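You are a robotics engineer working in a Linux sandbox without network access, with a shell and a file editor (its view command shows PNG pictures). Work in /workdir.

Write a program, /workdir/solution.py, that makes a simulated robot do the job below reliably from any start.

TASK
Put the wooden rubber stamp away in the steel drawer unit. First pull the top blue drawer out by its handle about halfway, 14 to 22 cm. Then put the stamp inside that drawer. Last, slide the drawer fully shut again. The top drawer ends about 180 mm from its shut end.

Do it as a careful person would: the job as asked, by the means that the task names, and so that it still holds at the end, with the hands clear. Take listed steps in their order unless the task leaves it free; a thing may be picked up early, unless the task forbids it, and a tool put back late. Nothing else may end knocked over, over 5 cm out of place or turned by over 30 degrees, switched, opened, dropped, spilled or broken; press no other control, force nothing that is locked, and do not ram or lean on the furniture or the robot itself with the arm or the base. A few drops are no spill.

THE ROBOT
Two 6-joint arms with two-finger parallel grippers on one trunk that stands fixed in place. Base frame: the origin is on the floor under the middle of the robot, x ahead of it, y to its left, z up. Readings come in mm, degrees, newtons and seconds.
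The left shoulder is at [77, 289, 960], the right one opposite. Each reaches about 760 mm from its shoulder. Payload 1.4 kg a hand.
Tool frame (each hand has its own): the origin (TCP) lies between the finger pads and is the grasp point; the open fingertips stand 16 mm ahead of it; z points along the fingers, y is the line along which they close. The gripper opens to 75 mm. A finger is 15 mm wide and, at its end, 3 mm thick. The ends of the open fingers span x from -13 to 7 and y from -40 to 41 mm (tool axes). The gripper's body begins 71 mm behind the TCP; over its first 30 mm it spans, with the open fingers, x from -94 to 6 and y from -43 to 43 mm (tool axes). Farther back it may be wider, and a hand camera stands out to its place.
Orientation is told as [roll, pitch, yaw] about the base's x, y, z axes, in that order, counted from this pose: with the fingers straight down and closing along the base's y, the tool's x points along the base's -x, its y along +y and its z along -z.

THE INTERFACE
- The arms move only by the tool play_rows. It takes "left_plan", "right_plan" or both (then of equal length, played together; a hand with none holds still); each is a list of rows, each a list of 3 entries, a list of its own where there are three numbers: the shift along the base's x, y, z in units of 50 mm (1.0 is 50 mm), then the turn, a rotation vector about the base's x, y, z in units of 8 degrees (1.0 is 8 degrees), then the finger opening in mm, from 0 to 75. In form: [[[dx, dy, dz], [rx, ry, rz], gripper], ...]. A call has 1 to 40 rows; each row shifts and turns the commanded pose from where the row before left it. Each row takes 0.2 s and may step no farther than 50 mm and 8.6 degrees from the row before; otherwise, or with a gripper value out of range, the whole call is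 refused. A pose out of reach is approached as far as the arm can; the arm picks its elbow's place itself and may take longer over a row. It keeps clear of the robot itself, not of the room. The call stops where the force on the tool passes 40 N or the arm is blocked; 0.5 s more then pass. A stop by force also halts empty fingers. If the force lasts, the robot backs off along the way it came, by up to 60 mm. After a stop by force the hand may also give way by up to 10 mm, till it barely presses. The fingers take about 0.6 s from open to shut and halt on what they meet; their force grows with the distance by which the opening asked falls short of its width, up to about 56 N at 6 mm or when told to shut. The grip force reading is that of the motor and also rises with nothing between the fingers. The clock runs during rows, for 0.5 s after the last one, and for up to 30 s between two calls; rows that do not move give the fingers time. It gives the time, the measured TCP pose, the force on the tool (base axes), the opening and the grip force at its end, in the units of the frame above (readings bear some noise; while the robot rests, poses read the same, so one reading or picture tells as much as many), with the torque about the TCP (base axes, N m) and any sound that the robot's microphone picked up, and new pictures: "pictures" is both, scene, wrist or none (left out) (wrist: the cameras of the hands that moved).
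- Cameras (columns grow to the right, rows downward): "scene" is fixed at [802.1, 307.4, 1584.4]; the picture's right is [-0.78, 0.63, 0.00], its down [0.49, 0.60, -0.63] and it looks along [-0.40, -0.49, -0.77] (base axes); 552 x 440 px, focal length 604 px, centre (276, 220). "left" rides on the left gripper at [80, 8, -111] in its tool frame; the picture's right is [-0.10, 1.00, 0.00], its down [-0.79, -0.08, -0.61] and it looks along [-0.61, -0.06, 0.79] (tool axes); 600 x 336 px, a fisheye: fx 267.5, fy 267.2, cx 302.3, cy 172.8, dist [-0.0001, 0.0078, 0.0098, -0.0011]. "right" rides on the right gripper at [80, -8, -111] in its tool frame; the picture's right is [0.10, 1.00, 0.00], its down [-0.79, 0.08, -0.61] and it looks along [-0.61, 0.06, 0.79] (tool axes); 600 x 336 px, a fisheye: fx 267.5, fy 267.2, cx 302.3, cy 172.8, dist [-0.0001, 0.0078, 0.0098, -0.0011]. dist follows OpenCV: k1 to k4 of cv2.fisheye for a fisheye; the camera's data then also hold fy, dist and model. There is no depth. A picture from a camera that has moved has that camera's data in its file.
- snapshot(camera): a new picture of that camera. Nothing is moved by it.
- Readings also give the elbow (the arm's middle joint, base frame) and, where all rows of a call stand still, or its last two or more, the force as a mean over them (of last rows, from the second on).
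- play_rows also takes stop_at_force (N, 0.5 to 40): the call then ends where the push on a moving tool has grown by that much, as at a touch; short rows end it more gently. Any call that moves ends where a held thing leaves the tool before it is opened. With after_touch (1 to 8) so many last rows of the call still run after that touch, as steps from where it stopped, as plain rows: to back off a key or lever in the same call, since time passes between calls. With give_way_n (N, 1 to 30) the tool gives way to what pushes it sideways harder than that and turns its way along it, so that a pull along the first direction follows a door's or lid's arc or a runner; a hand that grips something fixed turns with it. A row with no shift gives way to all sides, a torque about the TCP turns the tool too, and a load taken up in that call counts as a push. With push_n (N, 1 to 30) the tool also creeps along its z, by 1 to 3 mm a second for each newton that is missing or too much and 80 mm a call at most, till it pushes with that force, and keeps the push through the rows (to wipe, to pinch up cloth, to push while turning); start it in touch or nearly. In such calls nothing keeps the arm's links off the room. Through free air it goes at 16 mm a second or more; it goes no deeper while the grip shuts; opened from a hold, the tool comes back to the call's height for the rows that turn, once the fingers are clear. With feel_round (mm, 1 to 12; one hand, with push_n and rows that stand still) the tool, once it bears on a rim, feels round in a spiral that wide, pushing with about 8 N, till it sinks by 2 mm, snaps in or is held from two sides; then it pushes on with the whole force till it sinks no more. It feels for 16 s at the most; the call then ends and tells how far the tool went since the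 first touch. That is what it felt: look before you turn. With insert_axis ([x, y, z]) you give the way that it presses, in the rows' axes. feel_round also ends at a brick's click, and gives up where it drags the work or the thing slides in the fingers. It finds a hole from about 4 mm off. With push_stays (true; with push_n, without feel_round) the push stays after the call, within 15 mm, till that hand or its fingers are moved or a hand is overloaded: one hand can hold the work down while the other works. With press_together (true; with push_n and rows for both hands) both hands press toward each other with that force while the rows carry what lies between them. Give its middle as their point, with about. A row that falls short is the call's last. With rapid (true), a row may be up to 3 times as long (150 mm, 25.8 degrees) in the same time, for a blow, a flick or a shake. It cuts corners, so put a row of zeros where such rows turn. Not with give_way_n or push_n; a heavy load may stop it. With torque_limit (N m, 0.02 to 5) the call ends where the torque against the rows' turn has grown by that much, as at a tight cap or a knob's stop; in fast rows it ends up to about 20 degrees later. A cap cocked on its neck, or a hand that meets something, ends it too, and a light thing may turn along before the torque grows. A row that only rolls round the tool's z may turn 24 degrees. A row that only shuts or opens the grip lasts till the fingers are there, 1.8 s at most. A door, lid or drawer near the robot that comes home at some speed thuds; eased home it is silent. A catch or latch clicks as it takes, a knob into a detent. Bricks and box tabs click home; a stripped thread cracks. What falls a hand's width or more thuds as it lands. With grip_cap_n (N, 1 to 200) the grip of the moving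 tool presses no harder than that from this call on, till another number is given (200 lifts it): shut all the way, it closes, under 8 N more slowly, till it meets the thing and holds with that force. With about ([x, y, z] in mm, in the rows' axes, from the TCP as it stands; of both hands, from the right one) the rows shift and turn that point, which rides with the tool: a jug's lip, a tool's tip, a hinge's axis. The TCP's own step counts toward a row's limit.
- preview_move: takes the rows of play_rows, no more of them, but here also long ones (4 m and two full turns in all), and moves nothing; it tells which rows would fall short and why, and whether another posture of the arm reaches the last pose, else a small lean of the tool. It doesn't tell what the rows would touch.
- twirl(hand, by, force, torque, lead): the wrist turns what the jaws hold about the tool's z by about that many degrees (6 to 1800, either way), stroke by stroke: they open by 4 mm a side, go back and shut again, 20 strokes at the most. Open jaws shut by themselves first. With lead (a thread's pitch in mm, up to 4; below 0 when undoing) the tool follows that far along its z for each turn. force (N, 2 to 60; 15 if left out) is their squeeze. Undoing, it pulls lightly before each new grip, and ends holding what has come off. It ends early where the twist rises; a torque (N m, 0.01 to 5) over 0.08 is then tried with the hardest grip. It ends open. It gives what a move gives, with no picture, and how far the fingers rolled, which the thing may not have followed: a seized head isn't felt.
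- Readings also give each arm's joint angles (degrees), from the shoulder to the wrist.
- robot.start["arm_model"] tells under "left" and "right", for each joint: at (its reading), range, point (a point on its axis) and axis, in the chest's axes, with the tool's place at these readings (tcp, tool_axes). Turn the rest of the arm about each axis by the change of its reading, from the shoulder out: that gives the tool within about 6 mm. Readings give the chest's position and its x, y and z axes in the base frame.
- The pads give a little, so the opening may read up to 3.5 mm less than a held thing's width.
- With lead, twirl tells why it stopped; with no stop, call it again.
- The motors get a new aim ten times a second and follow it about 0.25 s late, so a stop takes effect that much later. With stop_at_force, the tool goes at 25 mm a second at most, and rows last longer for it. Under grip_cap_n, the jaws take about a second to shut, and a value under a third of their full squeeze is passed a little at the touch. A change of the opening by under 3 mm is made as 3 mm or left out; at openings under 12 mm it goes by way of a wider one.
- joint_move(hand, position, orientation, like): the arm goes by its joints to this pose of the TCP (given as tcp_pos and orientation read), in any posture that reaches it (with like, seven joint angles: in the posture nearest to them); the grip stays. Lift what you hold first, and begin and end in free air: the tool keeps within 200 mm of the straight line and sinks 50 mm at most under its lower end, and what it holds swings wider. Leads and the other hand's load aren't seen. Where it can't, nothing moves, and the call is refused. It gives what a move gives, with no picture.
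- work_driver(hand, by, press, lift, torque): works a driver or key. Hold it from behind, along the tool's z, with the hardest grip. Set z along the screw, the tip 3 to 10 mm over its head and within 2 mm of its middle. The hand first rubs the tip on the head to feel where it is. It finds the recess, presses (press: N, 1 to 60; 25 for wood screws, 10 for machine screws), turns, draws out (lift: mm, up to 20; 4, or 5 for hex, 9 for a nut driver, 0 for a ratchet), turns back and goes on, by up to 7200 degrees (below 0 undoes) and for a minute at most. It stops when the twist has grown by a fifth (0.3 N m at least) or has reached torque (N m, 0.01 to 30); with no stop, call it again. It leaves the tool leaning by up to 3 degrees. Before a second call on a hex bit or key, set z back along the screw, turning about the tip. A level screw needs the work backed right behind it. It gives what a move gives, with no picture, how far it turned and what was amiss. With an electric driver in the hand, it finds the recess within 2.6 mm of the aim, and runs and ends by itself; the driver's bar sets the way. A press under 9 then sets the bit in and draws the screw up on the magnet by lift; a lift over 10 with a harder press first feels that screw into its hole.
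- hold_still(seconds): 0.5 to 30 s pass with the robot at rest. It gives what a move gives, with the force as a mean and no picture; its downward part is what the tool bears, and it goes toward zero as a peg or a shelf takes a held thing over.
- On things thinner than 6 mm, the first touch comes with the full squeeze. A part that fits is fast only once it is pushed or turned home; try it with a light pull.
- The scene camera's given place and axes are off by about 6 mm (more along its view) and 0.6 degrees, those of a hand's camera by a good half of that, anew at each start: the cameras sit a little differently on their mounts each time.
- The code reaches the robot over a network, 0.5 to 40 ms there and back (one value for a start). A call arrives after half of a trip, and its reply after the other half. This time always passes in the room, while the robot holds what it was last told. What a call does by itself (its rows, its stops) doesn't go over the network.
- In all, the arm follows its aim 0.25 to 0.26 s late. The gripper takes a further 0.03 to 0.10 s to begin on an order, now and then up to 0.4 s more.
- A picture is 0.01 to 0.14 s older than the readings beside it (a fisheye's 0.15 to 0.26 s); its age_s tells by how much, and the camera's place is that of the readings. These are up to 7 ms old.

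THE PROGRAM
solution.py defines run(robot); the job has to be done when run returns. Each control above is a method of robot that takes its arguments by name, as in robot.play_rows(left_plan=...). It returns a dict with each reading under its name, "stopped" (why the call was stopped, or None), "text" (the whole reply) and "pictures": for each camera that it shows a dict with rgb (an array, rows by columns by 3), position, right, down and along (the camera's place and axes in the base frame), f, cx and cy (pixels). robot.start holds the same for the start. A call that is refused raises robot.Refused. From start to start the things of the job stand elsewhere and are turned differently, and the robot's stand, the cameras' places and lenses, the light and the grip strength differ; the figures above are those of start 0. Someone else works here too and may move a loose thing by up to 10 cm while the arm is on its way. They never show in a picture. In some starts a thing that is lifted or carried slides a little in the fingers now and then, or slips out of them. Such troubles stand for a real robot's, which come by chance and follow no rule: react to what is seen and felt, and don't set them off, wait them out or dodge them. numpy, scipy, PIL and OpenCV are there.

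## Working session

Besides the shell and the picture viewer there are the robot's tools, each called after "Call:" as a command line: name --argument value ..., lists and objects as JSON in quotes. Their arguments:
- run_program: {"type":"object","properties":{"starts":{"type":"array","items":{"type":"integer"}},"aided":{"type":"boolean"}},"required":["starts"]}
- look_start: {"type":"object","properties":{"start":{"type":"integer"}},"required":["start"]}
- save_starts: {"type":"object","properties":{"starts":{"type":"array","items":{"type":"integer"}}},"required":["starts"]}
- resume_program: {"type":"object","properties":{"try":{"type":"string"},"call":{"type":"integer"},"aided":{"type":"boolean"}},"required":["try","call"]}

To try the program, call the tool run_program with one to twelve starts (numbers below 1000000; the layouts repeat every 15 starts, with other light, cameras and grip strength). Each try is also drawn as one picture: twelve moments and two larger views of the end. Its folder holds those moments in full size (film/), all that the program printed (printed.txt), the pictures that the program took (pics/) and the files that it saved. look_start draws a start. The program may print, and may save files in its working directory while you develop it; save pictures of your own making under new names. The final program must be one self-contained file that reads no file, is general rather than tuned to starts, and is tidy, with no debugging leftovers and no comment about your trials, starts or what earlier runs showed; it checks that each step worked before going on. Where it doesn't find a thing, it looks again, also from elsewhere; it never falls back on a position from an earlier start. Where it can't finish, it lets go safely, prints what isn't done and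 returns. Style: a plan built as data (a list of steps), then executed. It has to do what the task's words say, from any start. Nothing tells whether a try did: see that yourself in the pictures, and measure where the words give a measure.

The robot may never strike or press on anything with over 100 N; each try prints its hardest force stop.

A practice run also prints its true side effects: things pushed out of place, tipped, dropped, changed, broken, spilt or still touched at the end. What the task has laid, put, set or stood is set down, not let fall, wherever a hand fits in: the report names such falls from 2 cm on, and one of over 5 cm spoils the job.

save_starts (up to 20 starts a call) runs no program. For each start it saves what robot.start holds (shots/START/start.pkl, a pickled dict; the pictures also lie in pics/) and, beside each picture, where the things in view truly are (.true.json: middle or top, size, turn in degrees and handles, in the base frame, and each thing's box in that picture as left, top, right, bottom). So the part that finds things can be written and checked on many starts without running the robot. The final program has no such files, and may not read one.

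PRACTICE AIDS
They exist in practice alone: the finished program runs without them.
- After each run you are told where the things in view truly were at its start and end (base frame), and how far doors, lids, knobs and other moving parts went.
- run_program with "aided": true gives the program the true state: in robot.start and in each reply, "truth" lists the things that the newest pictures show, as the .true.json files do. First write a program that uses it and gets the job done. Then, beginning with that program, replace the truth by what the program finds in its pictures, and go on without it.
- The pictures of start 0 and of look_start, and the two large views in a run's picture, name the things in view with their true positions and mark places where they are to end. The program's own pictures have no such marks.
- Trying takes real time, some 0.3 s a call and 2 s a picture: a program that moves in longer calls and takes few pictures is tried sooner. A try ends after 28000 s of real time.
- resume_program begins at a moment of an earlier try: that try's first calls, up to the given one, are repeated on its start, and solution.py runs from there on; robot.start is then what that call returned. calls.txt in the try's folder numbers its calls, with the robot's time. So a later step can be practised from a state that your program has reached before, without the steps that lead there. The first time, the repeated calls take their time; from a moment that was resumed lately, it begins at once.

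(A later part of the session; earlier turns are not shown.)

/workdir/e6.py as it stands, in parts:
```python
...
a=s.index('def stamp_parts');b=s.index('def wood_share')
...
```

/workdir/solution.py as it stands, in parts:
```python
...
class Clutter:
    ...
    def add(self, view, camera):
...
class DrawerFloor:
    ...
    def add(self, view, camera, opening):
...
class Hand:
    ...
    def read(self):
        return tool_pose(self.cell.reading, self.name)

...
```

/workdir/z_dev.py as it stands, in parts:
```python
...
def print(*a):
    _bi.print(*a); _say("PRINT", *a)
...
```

```bash
cd /workdir && sed -n 900,1380p solution.py
```

```text
    def forward(self, angles):
        """The tool's places and axes, and the arm's links as spheres (centres, radii)."""
        heading, shoulder, elbow, wrist, yaw, roll = np.moveaxis(angles, -1, 0)
        ahead, aside = self._plane(heading)
        at_shoulder = self.base + self.lead * ahead
        at_elbow = at_shoulder + self.upper * self._along(ahead, shoulder)
        at_wrist = at_elbow + self.fore * self._along(ahead, shoulder + elbow - self.crank)
        pitch = shoulder + elbow + wrist
        neck, crest = self._along(ahead, pitch), self._along(ahead, pitch - np.pi / 2)
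        centre = at_wrist + self.neck * neck
        z = np.cos(yaw)[..., None] * neck + np.sin(yaw)[..., None] * aside
        x = -np.cos(roll)[..., None] * crest - np.sin(roll)[..., None] * np.cross(z, crest)
        axes = np.stack([x, np.cross(z, x), z], -1)
        forearm = at_elbow + 60 * self._along(ahead, shoulder + elbow - np.pi / 2)
        links = [(at_shoulder + share * (at_elbow - at_shoulder), 28) for share in (0.45, 0.7)]
        links += [(forearm + share * (at_wrist - forearm), 28) for share in (0.2, 0.4, 0.6, 0.8)]
        links += [(at_elbow, 42), (forearm, 40), (at_wrist, 38)]
        links += [(at_wrist + side * aside + out * ahead, 14) for side in (-24, 24) for out in (-20, 20)]
        links += [(centre + crest * out, 31) for out in (45, 66)]
        links += [(centre + 84 * crest + down * neck + side * aside, 14)
                  for down, side in ((0, -20), (17, -11), (17, 11), (0, 20))]
        links += [(centre + z * down, 30) for down in (-22, 0, 25, 50, 68)]
        return (centre - axes @ self.centre, axes,
                np.stack([link[0] for link in links], -2), np.array([link[1] for link in links], float))


def gripper_spheres(width, held=None):
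    """The gripper, its camera and a held stamp as spheres in the tool frame (centres, radii)."""
    parts = [(90, 0, -116, 19), (60, 0, -116, 7), (30, 0, -116, 7)]
    for side in (1, -1):
        parts += [(x, side * (width / 2 + 18), -62, 8) for x in (3, -28, -56, -84)]
        parts += [(-30, side * (width / 2 + 8), -35, 7), (-3, side * (width / 2 + 2), 0, 7)]
        parts += [(x, side * 36, z, 7) for x in (0, -44, -87) for z in (-78, -94)]
    if held is not None:
        parts += [(*held((x, 0, -48)), 15) for x in (-19, 0, 19)]
    parts = np.array(parts, float)
    return parts[:, :3], parts[:, 3]


def row(start, end, width):
    """The row of play_rows that leads from one pose to another."""
    return [((end.p - start.p) / 50).tolist(), (np.degrees(turn_between(start.R, end.R)) / 8).tolist(), width]


def eased(rows):
    """Shares of a way, one for each row, that begin and end gently; `rows` is its length at full speed."""
    ramp = [speed for speed in (0.35, 0.7) if rows > 2 * speed + 0.5]
    speeds = np.array(ramp + [1.0] * max(int(np.ceil(rows - 2 * sum(ramp))), 0 if ramp else 1) + ramp[::-1])
    return np.cumsum(speeds) / speeds.sum()


class Hand:
    """One arm: its commanded pose, how far its readings are off, and its moves."""

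    def __init__(self, cell, name):
        self.cell, self.name = cell, name
        self.arm = Arm(cell.reading, name)
        self.command = self.read()
        self.width = float(np.clip(cell.reading[name + "_width"], 0, OPEN))
        self.shift, self.twist = np.zeros(3), np.eye(3)
        self.seen_at = None
        self.held, self.trail = None, []
        self.parked = False

    def read(self):
        return tool_pose(self.cell.reading, self.name)

    def gap(self):
        return self.cell.reading[self.name + "_width"]

    def pose(self):
        """Where the tool really is, in the unit's frame."""
        read = self.read()
        return self.cell.unit.inverse() @ Pose(read.p + self.shift, self.twist @ read.R)

    def as_read(self, places, axes):
        """What the readings would be with the tool at these poses of the unit's frame."""
        return self.cell.unit(places) - self.shift, self.twist.T @ self.cell.unit.R @ axes

    def aim(self, pose):
        return Pose(*self.as_read(pose.p, pose.R))

    def learn(self, view, camera):
        """Takes the readings' error from the camera's pose in the unit's frame, unless it is too large to be true."""
        real = self.cell.unit @ camera @ view.mount.inverse()
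        if np.any(np.greater(real.apart(view.tool), (35, 11))):
            return False
        self.shift, self.twist, self.seen_at = real.p - view.tool.p, real.R @ view.tool.R.T, view.tool
        return True

    def angles(self):
        return self.arm.solve(self.command.p, self.command.R)[0]

    def spheres(self, angles, width):
        """The centres of the arm's spheres as the readings would have them, their real centres, and their radii."""
        places, axes, links, link_radii = self.arm.forward(angles)
        parts, part_radii = gripper_spheres(width, self.held)
        levers = np.concatenate([links - places[..., None, :], np.einsum("...ij,kj->...ki", axes, parts)], -2)
        read = places[..., None, :] + levers
        levers *= 220 / np.maximum(np.linalg.norm(levers, axis=-1, keepdims=True), 220)   # it twists in the wrist
        real = read + self.shift + levers @ (self.twist - np.eye(3)).T
        return read.astype(np.float32), real.astype(np.float32), np.r_[link_radii, part_radii]

    def margins(self, angles, width, boxes, room=15.0, other=True):
        """For each limit or obstacle and each set of joint angles, the clearance as a share of a comfortable one."""
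        read, real, radii = self.spheres(angles, width)
        stand = np.minimum(stand_distance(read), stand_distance(real))
        shares = [self.arm.slack(angles) / 10, ((stand - radii).min(-1) - STAND_GAP) / 12]
        real = self.cell.unit.inverse()(real).astype(np.float32)
        shares += [(box_distance(real, *part) - radii).min(-1) / room for part in boxes]
        if other:
            partner = self.cell.partner(self)
            centres, _, partner_radii = partner.spheres(partner.angles(), partner.width)
            gaps = cdist(read.reshape(-1, 3), centres) - partner_radii
            shares.append(((gaps.min(-1).reshape(read.shape[:-1]) - radii).min(-1) - ARM_GAP) / 20)
        return np.array(shares)

    def pose_margins(self, places, axes, width, boxes, room=15.0):
        """The least margin of each tool pose in the unit's frame, with the other arm taken as out of the way."""
        places, axes = self.as_read(places, axes)
        angles, slack = self.arm.solve(places, axes)
        margins = np.minimum(slack / 10, 0)
        margins[slack > 0] = self.margins(angles[slack > 0], width, boxes, room, other=False).min(0)
        return margins

    def play(self, poses, width=None, rest=0, **options):
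        """Plays commanded poses as rows; gives why the call was stopped, or None."""
        self.width = self.width if width is None else float(width)
        self.parked = False
        way = [self.command, *poses]
        way += way[-1:] * rest
        while len(way) > 1:
            legs = list(zip(way[:40], way[1:]))
            rows = [row(start, end, self.width) for start, end in legs]
            reply = self.cell.reading = self.cell.robot.play_rows(**{self.name + "_plan": rows}, **options)
            if reply["stopped"]:
                self.command = self.read()
                return reply["stopped"]
            short = SHORT_ROW.search(reply["text"])
            if short:
                start, end = legs[int(short[1]) - 1]
                missed = np.array(short.groups("inf")[1:], float) / np.maximum(start.apart(end), 1e-3)
                self.command = end.toward(start, min(missed.max(), 1))
                return OUT_OF_REACH
            way = way[len(legs):]
            self.command = way[0]
        return None

    def line(self, goal, step, **options):
        """A straight move of the commanded pose, at most `step` mm a row, eased at both ends."""
        distance, degrees = self.command.apart(goal)
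        return self.play([self.command.toward(goal, share) for share in eased(max(distance / step, degrees / 6))],
                         **options)

    def move(self, pose, step=15, **options):
        """A straight move through free air to a pose of the unit's frame."""
        self.check(self.line(self.aim(pose), step, **options))

    def trace(self, poses, step):
        """A move along poses of the unit's frame, the first of which is where the hand is."""
        way = [self.command] + [self.aim(pose) for pose in poses[1:]]
        run = np.cumsum([0] + [max(np.divide(a.apart(b), (step, 6))) + 1e-6 for a, b in zip(way, way[1:])])
        marks = np.interp(eased(run[-1]) * run[-1], run, np.arange(len(way)))
        legs = np.minimum(marks.astype(int), len(way) - 2)
        return self.play([way[leg].toward(way[leg + 1], mark - leg) for leg, mark in zip(legs, marks)])

    def check(self, stopped):
        """After a move through free air: fails if the hand was stopped or is far from its command."""
        distance, degrees = self.read().apart(self.command)
        if stopped or distance > 22 or degrees > 6:
            raise Failure(f"the {self.name} hand didn't get there ({stopped or 'it fell short'})")

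    def settle(self, pose, tolerance):
        """Leads each joint on against its friction, to a pose of the unit's frame; gives the distance that is left."""
        goal = self.aim(pose)
        wanted = self.arm.solve(goal.p, goal.R)[0]
        for allowed in tolerance + np.arange(0, 2, 0.5):
            read = self.read()
            if np.all(np.less(read.apart(goal), (allowed, 2))):
                break
            actual, commanded = self.arm.solve(read.p, read.R)[0], self.angles()
            lead = np.sign(wanted - actual) * np.minimum(np.abs(commanded - actual), JOINT_LAG)
            commanded = np.where(np.abs(wanted - actual) > np.radians(0.15), wanted + lead, commanded)
            self.check(self.line(Pose(*self.arm.forward(commanded)[:2]), 14))
        return self.read().apart(goal)[0]

    def grip(self, width, **options):
        self.play([], width, rest=2, **options)

    def relax(self):
        """Takes the command back to where the tool is, so that the arm bears no load."""
        self.line(self.read(), 10)
        if self.read().apart(self.command)[0] > 20:
            self.command = self.read()      # the tool came along: it was the count of the rows that was off

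    def route(self, goal, boxes, width):
        """The corners, in joint space, of a short and clear way to the joint angles `goal`."""
        start, random = self.angles(), np.random.default_rng(0)
        ends = self.margins(np.array([start, goal]), width, boxes, TRANSIT_ROOM).T[..., None, None] - 0.05
        best = start + np.array([[0], [0.2], [0.8], [1]]) * (goal - start)
        shares = np.linspace(0, 1, 14)[:, None]
        for scatter in (0, 5, 12, 25, 40, 15, 8, 4, 2):
            noise = np.radians(scatter) * random.normal(size=(130 if scatter else 1, 4, 6))
            noise[:, 2] = random.choice((0, 0.7), (len(noise), 1)) * noise[:, 1] + 0.7 * noise[:, 2]
            noise[0] = noise[:, 0] = noise[:, 3] = 0
            corners = best + noise * random.choice((0, 1, 1), noise.shape)
            legs = np.diff(corners, axis=1)
            ways = (corners[:, :3, None] + shares * legs[:, :, None]).reshape(len(corners), -1, 6)
            needed = np.minimum(ends[0] + 3 * np.linalg.norm(ways - start, axis=-1),
                                ends[1] + 3 * np.linalg.norm(ways - goal, axis=-1))
            lack = np.maximum(np.minimum(needed, 1) - self.margins(ways, width, boxes, TRANSIT_ROOM), 0).max(0)
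            index = (lack.max(1) + lack.mean(1) + 0.12 * np.linalg.norm(legs, axis=-1).sum(1)).argmin()
            best = corners[index]
            if not scatter and not lack.any():
                break
        if lack[index].max() > 0.5:
            raise Failure(f"no clear way for the {self.name} hand")
        return best

    def travel(self, goal, width):
        """Goes round everything to a pose given as the readings would have it; slowly where room is short."""
        angles, slack = self.arm.solve(goal.p, goal.R)
        if slack < 0:
            raise Failure(f"the {self.name} hand can't reach its goal")
        boxes, narrow = self.cell.obstacles(), min(width, self.width)
        corners = self.route(angles, boxes, narrow)
        dense = np.vstack([np.linspace(a, b, 30, endpoint=False) for a, b in zip(corners, corners[1:])] + [angles])
        places, axes = self.arm.forward(dense)[:2]
        turns = Rotation.from_matrix(axes[1:] @ axes[:-1].transpose(0, 2, 1)).magnitude()
        rows = np.max([np.linalg.norm(np.diff(places, axis=0), axis=1) / 32, np.degrees(turns) / 7,
                       np.degrees(np.abs(np.diff(dense, axis=0))).max(1) / 8], 0)
        care = np.clip(3 - 1.4 * self.margins(dense[1:], narrow, boxes, TRANSIT_ROOM).min(0), 1, 2.5)
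        run = np.r_[0, np.cumsum(rows * care + 1e-6)]
        way = np.stack([np.interp(eased(run[-1]) * run[-1], run, joint) for joint in dense.T], -1)
        self.check(self.play([Pose(*pose) for pose in zip(*self.arm.forward(way)[:2])], narrow))
        if width > narrow + 3:
            self.grip(width)

    def park(self):
        """Goes up and out to its own side."""
        if not self.parked:
            options = np.radians([(np.sign(self.arm.base[1]) * heading, shoulder, elbow, 70, 0, 0) for heading in
                                  (30, 45, 15, 60) for shoulder, elbow in ((0, 95), (-15, 95), (-20, 85))])
            margins = self.margins(options, self.width, self.cell.obstacles(), 40.0).min(0)
            self.travel(Pose(*self.arm.forward(options[np.minimum(margins, 1).argmax()])[:2]), self.width)
            self.parked = True


# ---------------------------------------------------------------- what is known of the workplace

class Cell:
    """The robot, its hands and all that has been seen so far."""

    def __init__(self, robot):
        self.robot, self.reading = robot, robot.start
        self.unit = None
        self.opening = 0.0
        self.scene_camera = None
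        self.stamp = None
        self.clutter, self.floor = Clutter(), DrawerFloor()
        self.hands = [Hand(self, name) for name in HANDS]
        self.mounts = {name: find_mount(robot.start, name) for name in HANDS}
        self.lenses = {name: View(robot.start, name, self.mounts[name]) for name in HANDS}
        self.worker = None      # the hand at work
        self.cramped = None     # the hand whose last pull ended at the robot's stand
        self.tried_axes = []    # the tool's axes in earlier reaches for the stamp

    def partner(self, hand):
        return self.hands[1 - self.hands.index(hand)]

    def employ(self, hand):
        """Clears the way for one hand."""
        self.partner(hand).park()
        self.worker = hand

    def view(self, camera):
        pictures = self.robot.snapshot(camera=camera)["pictures"]
        return View({**self.reading, "pictures": pictures}, camera, self.mounts.get(camera))

    def furniture(self, opening):
        """The unit with its open drawer, and the room beside it, where other furniture may stand."""
        beside = [box((SLAB_BACK, -80), sides, (0, 800)) for sides in ((-900, -330), (330, 900))]
        return unit_boxes(opening) + beside + (well_walls(opening) + [well_floor(opening)] if opening > 30 else [])

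    def obstacles(self):
        """What a travelling hand keeps clear of; the stamp may be anywhere on the top till it is put away."""
        handle = box((FRONT_U + self.opening, BAR_RADIUS + self.opening), (-87, 87), (BAR_Z - 6, BAR_Z + 6))
        boxes = self.furniture(self.opening) + self.clutter.boxes() + [handle]
        if not (self.stamp and self.stamp.in_drawer):
            height = self.stamp.pose(STAMP_POINTS)[:, 2].max() if self.stamp else TOP_Z + np.ptp(STAMP_POINTS[:, 2])
            boxes.append(box((SLAB_BACK, SLAB_FRONT - 15), (-SLAB_HALF, SLAB_HALF), (TOP_Z, height)))
        return boxes

    def look(self, hand, slide=0.0, enough=Match.places_camera):
        """Takes a picture with a hand and corrects its pose by the unit's edges.

        Gives the view, the camera's pose in the unit's frame, and whether the match was `enough`.
        With `slide`, the drawer may be about that far from where it is believed.
        """
        hand.play([], rest=1)
        view = self.view(hand.name)
        near = hand.seen_at is not None and np.all(np.less(hand.seen_at.apart(view.tool), (130, 25)))
        guess, fit = hand.pose() @ view.mount, UnitFit(view)
        shift, degrees, tries = (4, 1.5, 3) if near else (8, 3, 6)
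        match = fit.solve(guess, self.opening, shift, degrees, slide, tries)
        if hand.held is not None:       # over the drawer few edges show, so a new twist needs good evidence
            steady = fit.solve(guess, self.opening, 4, 0.3, 3.0, 2)
            match = steady if enough(steady) and 1.4 * steady.score() > match.score() else match
        if slide and not enough(match):
            match = fit.solve(guess, fit.scan(match.camera), shift, degrees, 8.0, tries)
        if not enough(match) or not hand.learn(view, match.camera):
            return view, guess, False
        self.clutter.add(view, match.camera)
        self.opening = match.opening if slide else self.opening
        return view, match.camera, True

    def look_for_stamp(self):
        """Looks with the fixed camera; gives the sighting, or None."""
        return find_stamp(self.view("scene"), self.scene_camera, self.opening)


# ---------------------------------------------------------------- choosing hands and poses

def grid(*values):
    """Every combination of the values, as one array for each."""
    return [column.ravel().astype(float) for column in np.meshgrid(*values, indexing="ij")]


def turns_about(axis, degrees):
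    return turn(np.radians(degrees)[..., None] * axis)


def handle_axes(flip, lean, sway):
    """Fingers from above that close across the bar: leaning out from the front and swaying along the bar."""
    return turns_about(EY, lean) @ turns_about(EZ, -90 * flip) @ TOOL_DOWN @ turns_about(EY, sway)


def at_bar(axes, flip, along, opening, out=0.0, back=0.0, bar=HANDLE):
    """The tool's places with the bar between the pads, or `out` mm behind them, or `back` mm ahead of them."""
    spots = np.stack(np.broadcast_arrays(opening + bar[0], along, bar[1]), -1)
    return spots + (flip * out)[..., None] * axes[..., 1] + (3 - back) * axes[..., 2]


HandleGrip = collections.namedtuple("HandleGrip", "hand flip lean sway along out reach bar", defaults=[HANDLE])


def grip_pose(grip, opening, back=0.0):
    flip, lean, sway = np.array([grip.flip, grip.lean, grip.sway])
    axes = handle_axes(flip, lean, sway)
    return Pose(at_bar(axes, flip, grip.along, opening, grip.out, back, grip.bar), axes)


def grip_variants(like, sways, leans):
    """Grips to choose from, as arrays of flip, sway, along and lean; with `like`, only the lean is free."""
    if like:
        return grid([like.flip], [like.sway], [like.along], leans)
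    return grid((1, -1), sways, (-35, 0, 35), leans)


def plan_pull(cell, like=None):
    """The hand and grip for the handle, and how far out that grip can pull."""
    flip, sway, along, lean = grip_variants(like, range(-30, 31, 10), range(6, 49, 3))
    axes, things = handle_axes(flip, lean, sway), cell.clutter.boxes()
    cost = 0.004 * np.abs(lean - 27) + 0.003 * np.abs(sway) + 0.001 * np.abs(along)
    choices = []
    for hand in [like.hand] if like else cell.hands:
        def margins(opening, back, width):
            return hand.pose_margins(at_bar(axes, flip, along, opening, back=back), axes, width,
                                     cell.furniture(opening) + things)

        span = np.linalg.norm((cell.unit(PULL * EX) - hand.arm.base)[:2])
        hook_cost = 0.0015 * span + 0.8 * (hand is cell.cramped)        # a far-stretched arm gives way more
        least = np.min([margins(cell.opening, back, AROUND_BAR) for back in (0, 35, 70)], 0)
        for reach in np.arange(PULL - 90, PULL + 1, 15):
            least = np.min([least, margins(reach + 15, 0, 2 * BAR_RADIUS), margins(reach + 3, 53, AROUND_BAR)], 0)
            worth = np.minimum(least, 1.4) - cost - (reach < PULL) * (hook_cost + 0.002 * (PULL - reach))
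            best = worth.argmax()
            choices.append((worth[best], least[best],
                            HandleGrip(hand, flip[best], lean[best], sway[best], along[best], 0.0, reach)))
    _, margin, grip = max(choices, key=lambda choice: choice[0])
    if margin < 0.1:
        raise Failure("neither hand reaches the handle")
    return grip


def plan_hook(cell, grip):
    """Near the robot's stand: how to go on, more upright, with one finger behind the bar. None if no further."""
    flip, lean, sway = grid([grip.flip], np.arange(-2, grip.lean + 1, 1.0), grip.sway + np.array((-10, 0, 10, 20)))
    axes = handle_axes(flip, lean, sway)
    for reach in np.arange(PULL, cell.opening + 4, -4):
        places = at_bar(axes, flip, grip.along, reach, out=HOOKED)
        margins = np.min([grip.hand.pose_margins(places, axes, AROUND_BAR, cell.furniture(reach), 12.0),
                          grip.hand.pose_margins(places + 3 * EX, axes, AROUND_BAR, []),
                          grip.hand.pose_margins(places - 50 * axes[:, :, 2], axes, AROUND_BAR, []) + 0.4], 0)
        best = (np.minimum(margins, 1.2) - 0.004 * np.abs(sway - grip.sway)).argmax()
        if margins[best] > np.interp(reach, (PULL - 24, PULL - 4), (0.1, 0.7)):
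            return grip._replace(lean=lean[best], sway=sway[best], out=HOOKED, reach=reach)
    return None


def push_lean(first_lean, travelled):
    """A hand that has to begin upright leans out as the drawer makes room."""
    return np.clip(first_lean + travelled / 3.6, first_lean, np.maximum(first_lean, 26))


def plan_push(cell, like=None):
    """The hand and pose from which shut fingers push on the handle, or on the rim if the handle leaves no room."""
    flip, sway, along, lean = grip_variants(like, range(-50, 51, 10), range(-14, 33, 2))
    cost = 0.008 * np.abs(lean - 24) + 0.004 * np.abs(sway) + 0.001 * np.abs(along)
    stand_off = PUSHING + 4 + 1.1 * np.maximum(-lean, 0)
    things, choices = cell.clutter.boxes(), []
    bars = [HANDLE, RIM] if cell.opening > NUDGE + 25 else [HANDLE]
    for hand, bar in [(like.hand, like.bar)] if like else itertools.product(cell.hands, bars):
        def margins(opening, out, back=0, yielded=0, gives=0):
            axes = handle_axes(flip, push_lean(lean, cell.opening - opening) - yielded, sway)
            return hand.pose_margins(at_bar(axes, flip, along, opening, out, back, bar), axes, SHUT,
                                     cell.furniture(max(opening - gives, 0)) + things)

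        reach = cell.opening - NUDGE if bar == RIM else 0.0
        least = np.min([margins(cell.opening, stand_off, back) for back in (0, 30, 60)]
                       + [margins(opening, PUSHING, gives=12) for opening in np.linspace(cell.opening, reach, 5)]
                       + [margins(reach, PUSHED_AT, -4, STALL_YIELD, reach), margins(reach, PUSHING + 25, 60)], 0)
        worth = np.minimum(least, 1.3) - cost + 0.15 * (hand is cell.worker) - 0.35 * (bar == RIM)
        best = worth.argmax()
        choices.append((worth[best], least[best],
                        HandleGrip(hand, flip[best], lean[best], sway[best], along[best], stand_off[best], reach, bar)))
    _, margin, grip = max(choices, key=lambda choice: choice[0])
    if margin < -0.3:
        raise Failure("neither hand reaches the open drawer's handle")
    return grip


def plan_set_down(cell, hand, held, level, yaws=np.arange(0, 360, 15)):
    """The best tool pose for setting the stamp down in the drawer, its worth and its margin.

    `held` is the stamp's pose in the tool frame, and `level` are tool axes with which it would rest.
    """
    far, near = SLAB_FRONT + 45, WELL_FRONT + cell.opening - 42
    yaw, u, v = grid(yaws, np.linspace(far, max(near, far), 5), np.arange(-140, 141, 10))
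    axes = turns_about(EZ, yaw) @ level
    corners = (Pose(axes=level) @ held)(STAMP_POINTS)
    middle = np.append((corners.min(0) + corners.max(0))[:2] / 2, corners[:, 2].min())
    spots = np.stack([u, v, 0 * u + FLOOR_Z], -1)
    places = spots - turns_about(EZ, yaw) @ middle
    boxes = unit_boxes(cell.opening) + well_walls(cell.opening) + cell.clutter.boxes()
    lowest = held(SOLE) if (level @ held.R)[2, 2] > 0.7 else FINGERTIPS
    soles = lowest @ axes.transpose(0, 2, 1)[:, None] + places[:, None, None]
    walls = np.min([u - SLAB_FRONT, WELL_FRONT + cell.opening - u, WELL_HALF - np.abs(v)], 0)
    least = np.minimum((walls - np.linalg.norm((corners - middle)[:, :2], axis=1).max()) / 10, 1.4)
    for rise in (0, 50, 110, 170, TOP_Z + CARRY_ABOVE - FLOOR_Z):
        alive = least > -0.2
        margins = hand.pose_margins(places[alive] + rise * EZ, axes[alive], OFF_KNOB, boxes)
        least[alive] = np.minimum(least[alive], margins)
    roll = hand.arm.solve(*hand.as_read(places, axes))[0][:, 5]
    cost = 0.001 * np.abs(u - (far + near) / 2) + 0.05 * np.abs(roll) + (least < 0.3)
    worth = least - cost - cell.floor.unsteadiness(soles - cell.opening * EX)
    best = worth.argmax()
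    return Pose(places[best], axes[best]), worth[best], least[best]


def plan_carry(cell, hand, goal):
    """Tool poses on a clear way to `goal` that keeps the stamp level, and over the unit or its drawer."""
    start, shares = hand.pose(), np.linspace(0, 1, 30)[:, None]
    swing = goal.R @ start.R.T
    yaw = np.arctan2(swing[1, 0] - swing[0, 1], swing[0, 0] + swing[1, 1])
    tilts = turn(shares * turn_between(turn(yaw * EZ) @ start.R, goal.R))
    boxes = unit_boxes(cell.opening) + cell.clutter.boxes(cautious=True)
    ways = []
    for way_round, bend, rise, lateness in itertools.product((0, 1), (0, -1, 1), (0, 150), (1, 2.5, 0.5)):
        bulge = (goal.p - start.p) * (bend, -bend, 0) / 2 + rise * EZ
        places = start.p + shares * (goal.p - start.p) + 2 * shares * (1 - shares) * bulge
        axes = tilts @ turn(shares ** lateness * (yaw - way_round * np.sign(yaw) * 2 * np.pi) * EZ) @ start.R
        margin = hand.pose_margins(places, axes, hand.gap(), boxes)[2:-2].min()
        overhang = np.max((np.abs(places[:, 1]) - WELL_HALF + 40) * (places[:, 0] > SLAB_FRONT - 30), initial=0)
        cost = 0.1 * way_round + 0.05 * abs(bend) + 0.003 * rise + 0.02 * (lateness != 1) + 0.01 * overhang
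        ways.append((min(margin, 1.2) - cost, margin, places, axes))
    _, margin, places, axes = max(ways, key=lambda way: way[0])
    if margin < -0.2:
        raise Failure("no clear way from the stamp to the drawer")
    return [Pose(*pose) for pose in zip(places, axes)]
```

```bash
cd /workdir && sed -n 1380,1869p solution.py
```

```text
    return [Pose(*pose) for pose in zip(places, axes)]


def pick_pose(sighting, axes, back=0.0):
    """The tool's pose for taking the stamp by its knob, or `back` mm short of it."""
    knob = KNOB_IN_TOOL if sighting.rest == "standing" else LYING_KNOB_IN_TOOL
    return Pose(sighting.pose.p - axes @ (knob + back * EZ), axes)


def block_margin(sighting, pose):
    """The margin between the stamp's block and the fingers, whose backs slope up towards the tool's -x."""
    x, _, z = (pose.inverse() @ sighting.pose)(BLOCK).T
    return np.maximum(x - 10, (z - 17 + 0.9 * np.maximum(-13 - x, 0)) / 1.35).min() / 10


def plan_pick(cell, sighting):
    """The hand and tool axes that can take the stamp and set it down in the drawer."""
    standing = sighting.rest == "standing"
    shank = sighting.pose.R[:, 2]
    yaws = np.arange(0, 360, 15.0) if standing else \
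        np.degrees(np.arctan2(shank[1], shank[0])) + np.array([0, 180, -20, 160, 20, 200])
    boxes = unit_boxes(cell.opening)[1:3] + well_walls(cell.opening) + cell.clutter.boxes(cautious=True)
    options = []
    for hand, sway, lean in itertools.product(cell.hands, range(-40, 41, 10), (0, -8, 8, -16, 16)):
        axes = turns_about(EZ, yaws) @ TOOL_DOWN @ turn_deg(EY, sway) @ turn_deg(EX, lean)
        ways = [[pick_pose(sighting, one, back) for back in PICK_STAGES] for one in axes]
        places = np.array([[pose.p for pose in way + [way[-1].shifted(CARRY_ABOVE * EZ)]] for way in ways])
        least = hand.pose_margins(places, np.repeat(axes[:, None], places.shape[1], 1), ROUND_KNOB,
                                  boxes, 15.0 if standing else 11.0).min(1)
        if not standing:
            least = np.minimum(least, [block_margin(sighting, way[-1]) for way in ways])
        roll = hand.arm.solve(*hand.as_read(places[:, -1], axes))[0][:, 5]
        cost = 0.006 * abs(sway) + 0.012 * abs(lean) + 0.06 * np.abs(roll) + 0.1 * (hand is not cell.worker)
        for earlier in cell.tried_axes:
            cost += 0.15 * (np.linalg.norm(turn_between(earlier, axes), axis=1) < np.radians(25))
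        worth = np.minimum(least, 1.5) - cost
        for best in np.argsort(-worth)[:1 if standing else 2]:
            options.append((worth[best], least[best], hand, axes[best]))
    chosen = (-np.inf, None, None)
    for worth, least, hand, axes in sorted(options, key=lambda option: -option[0])[:30]:
        if least < 0.15 or min(worth, 1.2) + 0.2 * worth <= chosen[0]:
            continue
        held = pick_pose(sighting, axes).inverse() @ sighting.pose
        _, place_worth, place_margin = plan_set_down(cell, hand, held, axes, np.arange(0, 360, 30))
        total = min(worth, place_worth) + 0.2 * worth
        if place_margin > 0.15 and total > chosen[0]:
            chosen = (total, hand, axes)
    if chosen[1] is None:
        raise Failure("neither hand can take the stamp to the drawer")
    return chosen[1:]


def plan_view(cell, targets, avoid=()):
    """The hand and the pose above the unit whose camera sees the points `targets` best."""
    middle = np.mean(targets, 0)
    yaw, tilt, back, height = grid(np.arange(0, 360, 20), (0, -15), (0, 50, 100, 150), (840, 880, 930))
    axes = turns_about(EZ, yaw) @ TOOL_DOWN @ turns_about(EY, tilt)
    places = middle * (1, 1, 0) + back[:, None] * axes[:, :, 0] * (1, 1, 0) + height[:, None] * EZ
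    choices = []
    for hand in cell.hands:
        view = cell.lenses[hand.name]
        cameras = places + axes @ view.mount.p
        pixels = view.project((targets - cameras[:, None]) @ (axes @ view.mount.R))
        shown = view.shows(pixels)
        shown &= ~behind_platform(cell.unit(cameras)[:, None], (targets - cameras[:, None]) @ cell.unit.R.T)
        for part in unit_boxes(cell.opening)[1:3]:
            shown &= ray_box(cameras[:, None], targets - cameras[:, None], *part)[0] > 1
        margins = hand.pose_margins(places, axes, hand.width, cell.obstacles(), TRANSIT_ROOM)
        effort = np.linalg.norm(hand.arm.solve(*hand.as_read(places, axes))[0] - hand.angles(), axis=1)
        cost = 0.08 * effort + 0.0005 * height + 3 * np.maximum(1 - margins, 0)
        worth = shown.mean(1) + 0.2 * (hand is cell.worker) - cost
        for earlier in avoid:
            worth -= np.linalg.norm(cameras - earlier, axis=1) < 90
        best = worth.argmax()
        choices.append((worth[best], margins[best], hand, Pose(places[best], axes[best])))
    _, margin, hand, pose = max(choices, key=lambda choice: choice[0])
    if margin < 0.5:
        raise Failure("no place to look from")
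    return hand, pose


# ---------------------------------------------------------------- looking

def survey(cell):
    """Finds the unit and what stands on it; where it isn't seen, the hands look from other places."""
    for yaw, tilt in ((None, None), (0, 20), (35, 15), (-35, 15)):
        if yaw is not None:
            for hand in cell.hands:
                hand.line(Pose((*hand.command.p[:2], 1070), hand.command.R), 25)
                axes = turn_deg(EZ, yaw) @ turn_deg(EY, -tilt) @ TOOL_DOWN
                hand.line(Pose((330, 0.75 * hand.arm.base[1], 1070), axes), 25, rest=1)
        views = [cell.view(camera) for camera in ("scene",) + HANDS]
        found = find_unit(views)
        if found:
            break
    else:
        raise Failure("the drawer unit isn't seen")
    cell.unit, sightings = found
    cameras = {view.name: camera for view, camera, _ in sightings}
    cell.scene_camera = cameras.get("scene", cell.unit.inverse() @ views[0].camera)
    cell.clutter.add(views[0], cell.scene_camera)
    for hand, view in zip(cell.hands, views[1:]):
        if hand.name in cameras:
            hand.learn(view, cameras[hand.name])
            cell.clutter.add(view, cameras[hand.name])
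    cell.stamp = find_stamp(views[0], cell.scene_camera, cell.opening)


def drawer_floor(cell, back=SLAB_FRONT + 30):
    """Points on the drawer's floor, from its front to `back`."""
    us = np.linspace(back, max(WELL_FRONT + cell.opening - 20, SLAB_FRONT + 40), 3)
    return plane_grid(us, np.linspace(-165, 165, 7)).reshape(-1, 3) + FLOOR_Z * EZ


def unit_top(back):
    """Points on the unit's top, from its front edge to `back`."""
    return plane_grid(np.linspace(back, SLAB_FRONT, 4), np.linspace(-200, 200, 5)).reshape(-1, 3) + TOP_Z * EZ


def look_over(cell, targets, avoid, **options):
    """Takes a hand to where it sees the points `targets`, away from the places `avoid`, and looks."""
    hand, pose = plan_view(cell, targets, avoid)
    cell.employ(hand)
    hand.travel(hand.aim(pose), hand.width)
    return cell.look(hand, **options)


def around(place):
    """Points round a place, just over the unit's top or its drawer's floor."""
    level = FLOOR_Z if place[0] > SLAB_FRONT or place[2] < SLAB_Z else TOP_Z
    return place * (1, 1, 0) + np.vstack([ring(radius, level + 35, 6) for radius in (20, 45, 90)])


def locate_stamp(cell, near):
    """Finds the stamp with the fixed camera, or else with a hand: first at the place `near`, then in others."""
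    glimpse, places = cell.look_for_stamp(), []
    cell.stamp = glimpse if glimpse and glimpse.share_seen > 0.8 and glimpse.overlap > 0.68 else None
    for area in (around(near), unit_top(-330), drawer_floor(cell), drawer_floor(cell, -150), unit_top(-450),
                 drawer_floor(cell, -220), unit_top(-250)):
        if cell.stamp:
            return
        view, camera, _ = look_over(cell, around(glimpse.pose.p) if glimpse else area, places)
        places.append(camera.p)
        sighting = find_stamp(view, camera, cell.opening)
        cell.stamp = sighting if sighting and (glimpse or sighting.share_seen > 0.6) else None
        glimpse = sighting
    if not cell.stamp:
        raise Failure("the stamp isn't seen on the unit or in its drawer")


# ---------------------------------------------------------------- the drawer

def approach_handle(cell, plan, width):
    """Brings the fingers down to the handle in stages, looking and planning anew before each; gives the grip."""
    grip = plan(cell)
    hand = grip.hand
    cell.employ(hand)
    high = grip_pose(grip, cell.opening, back=125)
    roomy = hand.pose_margins(high.p[None], high.R[None], width, cell.obstacles(), 20.0)[0] > 0.8
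    hand.travel(hand.aim(high if roomy else grip_pose(grip, cell.opening, back=70)), width)
    seen = False
    for back in (70, 35)[not roomy:] + (0,):
        seen |= cell.look(hand, 3.0 * (cell.opening > 0), Match.shows_drawer)[2]
        if back == 0 and not seen:
            raise Failure("the handle isn't seen")
        grip = plan(cell, like=grip)
        hand.settle(grip_pose(grip, cell.opening, back), 2.5 if back == 0 else 5.0)
    return grip


def draw_drawer(cell, hand, target, offset, lean=0.0):
    """Leads the hand along the runners; the handle is `offset` mm behind the TCP while the arm bears no load."""
    outward, axes = cell.unit.R[:, 0], turn_deg(cell.unit.R[:, 1], lean) @ hand.command.R
    for _ in range(4):
        missing = target - cell.opening
        if abs(missing) < 4:
            break
        before = cell.opening
        stopped = hand.line(Pose(hand.command.p + missing * outward, axes), 14)
        cell.opening = max(0.0, hand.pose().p[0] - offset - STRETCH * np.sign(missing))
        if stopped == OUT_OF_REACH:
            break
        if stopped or (abs(missing) > 35 and abs(cell.opening - before) < 5):
            raise Failure(f"the drawer doesn't move ({stopped or 'the hand stays behind'})")


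def swing(cell, hand, degrees):
    """Swings the fingers about the wrist, outward for degrees above 0; gives how far they went."""
    before, step = hand.pose().p[0], np.r_[np.zeros(3), -np.radians(degrees) * cell.unit.R[:, 1]]
    hand.line(hand.command.nudged(step, hand.command(hand.arm.centre)), 3)
    return hand.pose().p[0] - before


def hook_drawer(cell, hook):
    """Pulls with one finger; where the wrist can come no nearer to the stand, the finger swings on."""
    hand = hook.hand
    cell.look(hand, 4.0, Match.shows_drawer)
    hand.move(grip_pose(hook, cell.opening), 5)
    draw_drawer(cell, hand, hook.reach, HOOKED, -WRIST_YIELD)
    for _ in range(5):
        gain = swing(cell, hand, 1.7) if cell.opening < PULL_ENOUGH else 0.0
        cell.opening += gain
        if gain < 2.5:
            break
    hand.relax()
    swing(cell, hand, -1.7)


def open_drawer(cell):
    """Pulls with the handle gripped; where the stand leaves no room for that, one finger pulls the rest."""
    if cell.cramped and cell.opening < PULL_RANGE[0]:
        shut_drawer(cell)
    grip = approach_handle(cell, plan_pull, AROUND_BAR)
    hand = grip.hand
    hand.grip(SHUT)
    if abs(hand.gap() - 2 * BAR_RADIUS) > 4:
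        raise Failure("the fingers missed the handle")
    offset = hand.pose().p[0] - cell.opening
    draw_drawer(cell, hand, grip.reach, offset)
    hand.relax()
    if abs(hand.gap() - 2 * BAR_RADIUS) > 4:
        raise Failure("the handle slipped from the fingers")
    hand.grip(AROUND_BAR)
    hook = plan_hook(cell, grip) if cell.opening < PULL - 12 else None
    cell.cramped = hand if hook else None
    if hook:
        hook_drawer(cell, hook)
    back_off(cell, hand)


def drawer_is_half_out(cell):
    """Measures the opening from above, and notes what lies in the drawer."""
    places = []
    for _ in range(3):
        view, camera, found = look_over(cell, drawer_floor(cell), places,
                                        slide=10.0 + 30.0 * len(places), enough=Match.measures_opening)
        places.append(camera.p)
        if found:
            cell.floor.add(view, camera, cell.opening)
            return PULL_RANGE[0] < cell.opening < PULL_RANGE[1]
    return False


def push_drawer(cell, push, last):
    """Leads the shut fingers inward till their command is at the opening `last`; gives why they stopped, or None."""
    way = [grip_pose(push._replace(out=PUSHING, lean=push_lean(push.lean, cell.opening - opening)), opening)
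           for opening in np.linspace(cell.opening + 8, last, 12)]
    return push.hand.trace(way, 13)


def nudge_drawer(cell, push):
    """Pushes the drawer part way in by its rim, which makes room at the handle."""
    hand, first = push.hand, cell.opening
    push_drawer(cell, push, push.reach)
    cell.opening = min(hand.pose().p[0] - FRONT_U, first)
    hand.line(Pose(hand.read().p + 18 * cell.unit.R[:, 0], hand.command.R), 8)
    hand.line(hand.command.shifted(45 * EZ), 16)
    cell.look(hand, 8.0, Match.measures_opening)
    if cell.opening > first - 20:
        raise Failure("the drawer doesn't go in")


def shut_drawer(cell):
    """Pushes on the handle with shut fingers, and eases the drawer home till the hand stalls."""
    push = approach_handle(cell, plan_push, SHUT)
    while push.bar == RIM:
        nudge_drawer(cell, push)
        push = approach_handle(cell, plan_push, SHUT)
    hand, first, inward = push.hand, cell.opening, -cell.unit.R[:, 0]
    stopped = push_drawer(cell, push, min(first, 10))
    for _ in range(9):
        before = hand.pose().p[0]
        cell.opening = float(np.clip(before - PUSHED_AT, 0, first))
        length, step = (8, 0.35) if cell.opening < 26 else (cell.opening - 19, 6)
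        stopped = stopped or hand.line(hand.command.shifted(inward * length), step)
        if stopped or (before - hand.pose().p[0] < 2.5 and hand.read().apart(hand.command)[0] > 15):
            break
    hand.line(Pose(hand.read().p - 14 * inward + 5 * EZ, hand.command.R), 8)
    back_off(cell, hand)


def drawer_is_shut(cell):
    front = np.array([(0, v, z) for v in (-150, 0, 150) for z in (BAR_Z, TOP_Z)], float)
    found, places = cell.look(cell.worker, 8.0, Match.measures_opening)[2], []
    while not found and len(places) < 2:
        _, camera, found = look_over(cell, front + 20 * EX, places, slide=30.0, enough=Match.measures_opening)
        places.append(camera.p)
    return found and cell.opening < 5


# ---------------------------------------------------------------- the stamp

def reach_stamp(cell):
    """Brings a hand round the knob, with a look before each stage; None if the knob isn't between the fingers."""
    hand, axes = plan_pick(cell, cell.stamp)
    cell.employ(hand)
    hand.travel(hand.aim(pick_pose(cell.stamp, axes, PICK_STAGES[0])), ROUND_KNOB)
    for back in PICK_STAGES[1:]:
        view, camera, _ = cell.look(hand)
        expected, cell.stamp = cell.stamp, find_stamp(view, camera, cell.opening)
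        if not cell.stamp or cell.stamp.rest != expected.rest or cell.stamp.pose.apart(expected.pose)[0] > 18:
            return None
        cell.tried_axes.append(axes)
        hand.settle(pick_pose(cell.stamp, axes, back), 4.0)
    view, camera, _ = cell.look(hand)
    pose, overlap = follow_stamp(view, camera, cell.stamp.pose)
    if overlap < 0.6 or pose.apart(cell.stamp.pose)[0] > 14:
        cell.stamp = None
        return None
    cell.stamp = cell.stamp._replace(pose=pose)
    return hand if hand.settle(pick_pose(cell.stamp, axes), 2.5) < 8 else None


def take_stamp(cell):
    """Grips the stamp by its knob; gives the hand that holds it."""
    near = cell.stamp.pose.p if cell.stamp else unit_top(-330).mean(0)
    cell.stamp = None
    for _ in range(5):
        if not cell.stamp:
            locate_stamp(cell, near)
        if cell.stamp.in_drawer:
            raise Failure("the stamp is in the drawer already")
        near = cell.stamp.pose.p
        hand = reach_stamp(cell)
        if hand:
            hand.grip(SHUT)
            if holds_knob(hand):
                hand.held, hand.trail = hand.pose().inverse() @ cell.stamp.pose, []
                return hand
            cell.stamp = None
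        back_off(cell, cell.worker)
    raise Failure("the stamp couldn't be gripped")


def holds_knob(hand):
    return 2 * KNOB_RADIUS - 9 < hand.gap() < 2 * KNOB_RADIUS + 4


def watch_stamp(cell, hand):
    """Corrects the hand's pose, and notes how the stamp sits in the fingers now."""
    view, camera, _ = cell.look(hand)
    if hand.gap() < 8:
        raise Failure("the stamp slipped from the fingers")
    tool = hand.pose()
    sights = (tool @ hand.held)(STAMP_POINTS) - camera.p
    if all(ray_box(camera.p, sights, *wall)[0].min() > 1 for wall in well_walls(cell.opening)):
        pose, overlap = follow_stamp(view, camera, tool @ hand.held)
        if overlap > 0.65:
            hand.held = tool.inverse() @ pose


def stamp_bottom(hand):
    return (hand.pose() @ hand.held)(STAMP_POINTS)[:, 2].min()


def lower_onto(hand, support_z):
    """Lowers the held stamp till it bears on a level surface, and takes the load off the arm."""
    def height():
        return stamp_bottom(hand) - support_z

    def lag():
        return hand.read().p[2] - hand.command.p[2]

    stopped = height() > 20 and hand.line(hand.command.shifted((16 - height()) * EZ), 10)
    free_lag = np.clip(lag(), 1, 5)
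    for _ in range(9):
        if stopped or height() < -12 or lag() - free_lag > (3 if height() < 8 else 6):
            break
        stopped = hand.line(hand.command.shifted(-4 * EZ), 3)
    hand.relax()
    hand.held = None


def stow_stamp(cell):
    hand = take_stamp(cell)
    level = hand.pose().R
    lift = TOP_Z + CARRY_ABOVE - cell.stamp.pose(STAMP_POINTS)[:, 2].min()
    cell.stamp = None
    hand.settle(hand.pose().shifted((lift + 4) * EZ), 7.0)
    watch_stamp(cell, hand)
    goal, _, margin = plan_set_down(cell, hand, hand.held, level)
    if margin < 0:
        raise Failure("no room for the hand in the drawer")
    hand.trail = plan_carry(cell, hand, goal.shifted((TOP_Z + CARRY_ABOVE + 4 - FLOOR_Z) * EZ))
    hand.check(hand.trace(hand.trail, 18))
    for rise in (150, 80, 25):
        watch_stamp(cell, hand)
        hand.settle(goal.shifted(rise * EZ), 5.0)
    lower_onto(hand, FLOOR_Z)
    back_off(cell, hand)


def stamp_is_in_drawer(cell):
    view, camera, _ = cell.look(cell.worker)
    cell.stamp = find_stamp(view, camera, cell.opening)
    if not cell.stamp:
        locate_stamp(cell, cell.worker.pose().p)
    return cell.stamp.in_drawer


# ---------------------------------------------------------------- letting go

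def back_off(cell, hand):
    """Opens the fingers and draws them clear of the handle or the stamp."""
    pose = hand.pose()
    if pose.p[0] > cell.opening + FRONT_U:
        ahead = (np.array([cell.opening, pose.p[1], BAR_Z]) - pose.p) @ pose.R[:, 2]
        width, way, length = AROUND_BAR, -pose.R[:, 2], 50 - ahead
    elif pose.p[0] > SLAB_FRONT:
        width, way, length = OFF_KNOB, EZ, TOP_Z + 60 - pose.p[2]
    else:
        width, way, length = ROUND_KNOB, EZ, TOP_Z + 115 - pose.p[2]
    if length > 10:
        if hand.width < width and hand.gap() > 5:
            hand.grip(width)
            if hand.gap() < width - 4:      # spread against something, which they would lift
                hand.grip(hand.gap() - 5)
        hand.line(hand.read().shifted(cell.unit.R @ way * length), 16)


def let_go(cell):
    """Draws the hand clear. A held stamp is set down first: in the drawer if it is inside, else where it was taken."""
    hand = cell.worker
    if hand is None:
        return
    hand.relax()
    if hand.held is not None and hand.gap() > 8:
        if hand.trail and stamp_bottom(hand) > PANEL_TOP - 30:
            nearest = np.argmin([hand.pose().apart(pose)[0] for pose in hand.trail])
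            hand.trace([hand.pose()] + hand.trail[nearest::-1], 15)
        lower_onto(hand, TOP_Z if hand.pose().p[0] < SLAB_FRONT else FLOOR_Z)
    hand.held = None
    back_off(cell, hand)


def clear_hands(cell):
    for hand in cell.hands:
        hand.park()


def hands_are_clear(cell):
    return all(hand.parked for hand in cell.hands)


# ---------------------------------------------------------------- the plan

Step = collections.namedtuple("Step", "goal act check tries needs_last")

PLAN = [
    Step("find the drawer unit", survey, lambda cell: cell.unit is not None, tries=1, needs_last=False),
    Step("pull the top drawer half out", open_drawer, drawer_is_half_out, tries=4, needs_last=False),
    Step("put the stamp in the drawer", stow_stamp, stamp_is_in_drawer, tries=5, needs_last=True),
    Step("slide the drawer shut", shut_drawer, drawer_is_shut, tries=3, needs_last=False),
    Step("take the hands clear", clear_hands, hands_are_clear, tries=2, needs_last=False),
]


def attempt(cell, goal, action):
    """Gives what the action gives; after a failure it lets go and gives None."""
    for act in (action, let_go):
        try:
            return act(cell)
        except (Failure, cell.robot.Refused) as trouble:
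            print(f"{goal}: {trouble}")
    return None


def work_through(cell, plan):
    """Repeats each step till its check passes, going back where the one before has come undone; gives what is left."""
    index, tried = 0, collections.Counter()
    while index < len(plan) and tried[index] < plan[index].tries:
        step = plan[index]
        tried[index] += 1
        attempt(cell, step.goal, step.act)
        if attempt(cell, step.goal, step.check):
            index += 1
        elif step.needs_last and not attempt(cell, step.goal, plan[index - 1].check):
            index -= 1
    return plan[index:]


def run(robot):
    cell = Cell(robot)
    undone = work_through(cell, PLAN)
    if len(undone) > 1 and cell.unit is not None:
        undone = undone[:-1] + work_through(cell, PLAN[-1:])
    if undone:
        print("Not done: " + "; ".join(step.goal for step in undone) + ".")
    else:
        print("The stamp is in the top drawer, and the drawer is shut.")
```

```bash
cd /workdir && python - <<'E'
import ast,re,collections
src=open('solution.py').read()
t=ast.parse(src)
defs=set()
for n in ast.walk(t):
    if isinstance(n,(ast.FunctionDef,ast.ClassDef)): defs.add(n.name)
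    if isinstance(n,ast.Name) and isinstance(n.ctx,ast.Store): defs.add(n.id)
    if isinstance(n,ast.Attribute) and isinstance(n.ctx,ast.Store): defs.add(n.attr)
    if isinstance(n,ast.arg): defs.add(n.arg)
loads=collections.Counter()
for n in ast.walk(t):
    if isinstance(n,ast.Name) and isinstance(n.ctx,ast.Load): loads[n.id]+=1
    if isinstance(n,ast.Attribute) and isinstance(n.ctx,ast.Load): loads[n.attr]+=1
print([d for d in defs if not loads[d]])
# per-function unused locals
for f in ast.walk(t):
    if isinstance(f,ast.FunctionDef):
        st={n.id for n in ast.walk(f) if isinstance(n,ast.Name) and isinstance(n.ctx,ast.Store)}|{a.arg for a in f.args.args}
        ld={n.id for n in ast.walk(f) if isinstance(n,ast.Name) and isinstance(n.ctx,ast.Load)}
        u=st-ld-{'_','self'}
        if u: print(f.name,u)
E
grep -n -i -E "truth|open\(|pickle|trace\.txt|start [0-9]|layout" solution.py; md5sum solution.py; cp solution.py final_candidate_1.py; ls runs | tail -3
```

```text
['__matmul__', '__init__', '_', '__call__']
ed68b0382f5a1ef04c60fd3c1f52f6fa  solution.py
032_start42
032_start43
032_start6
```

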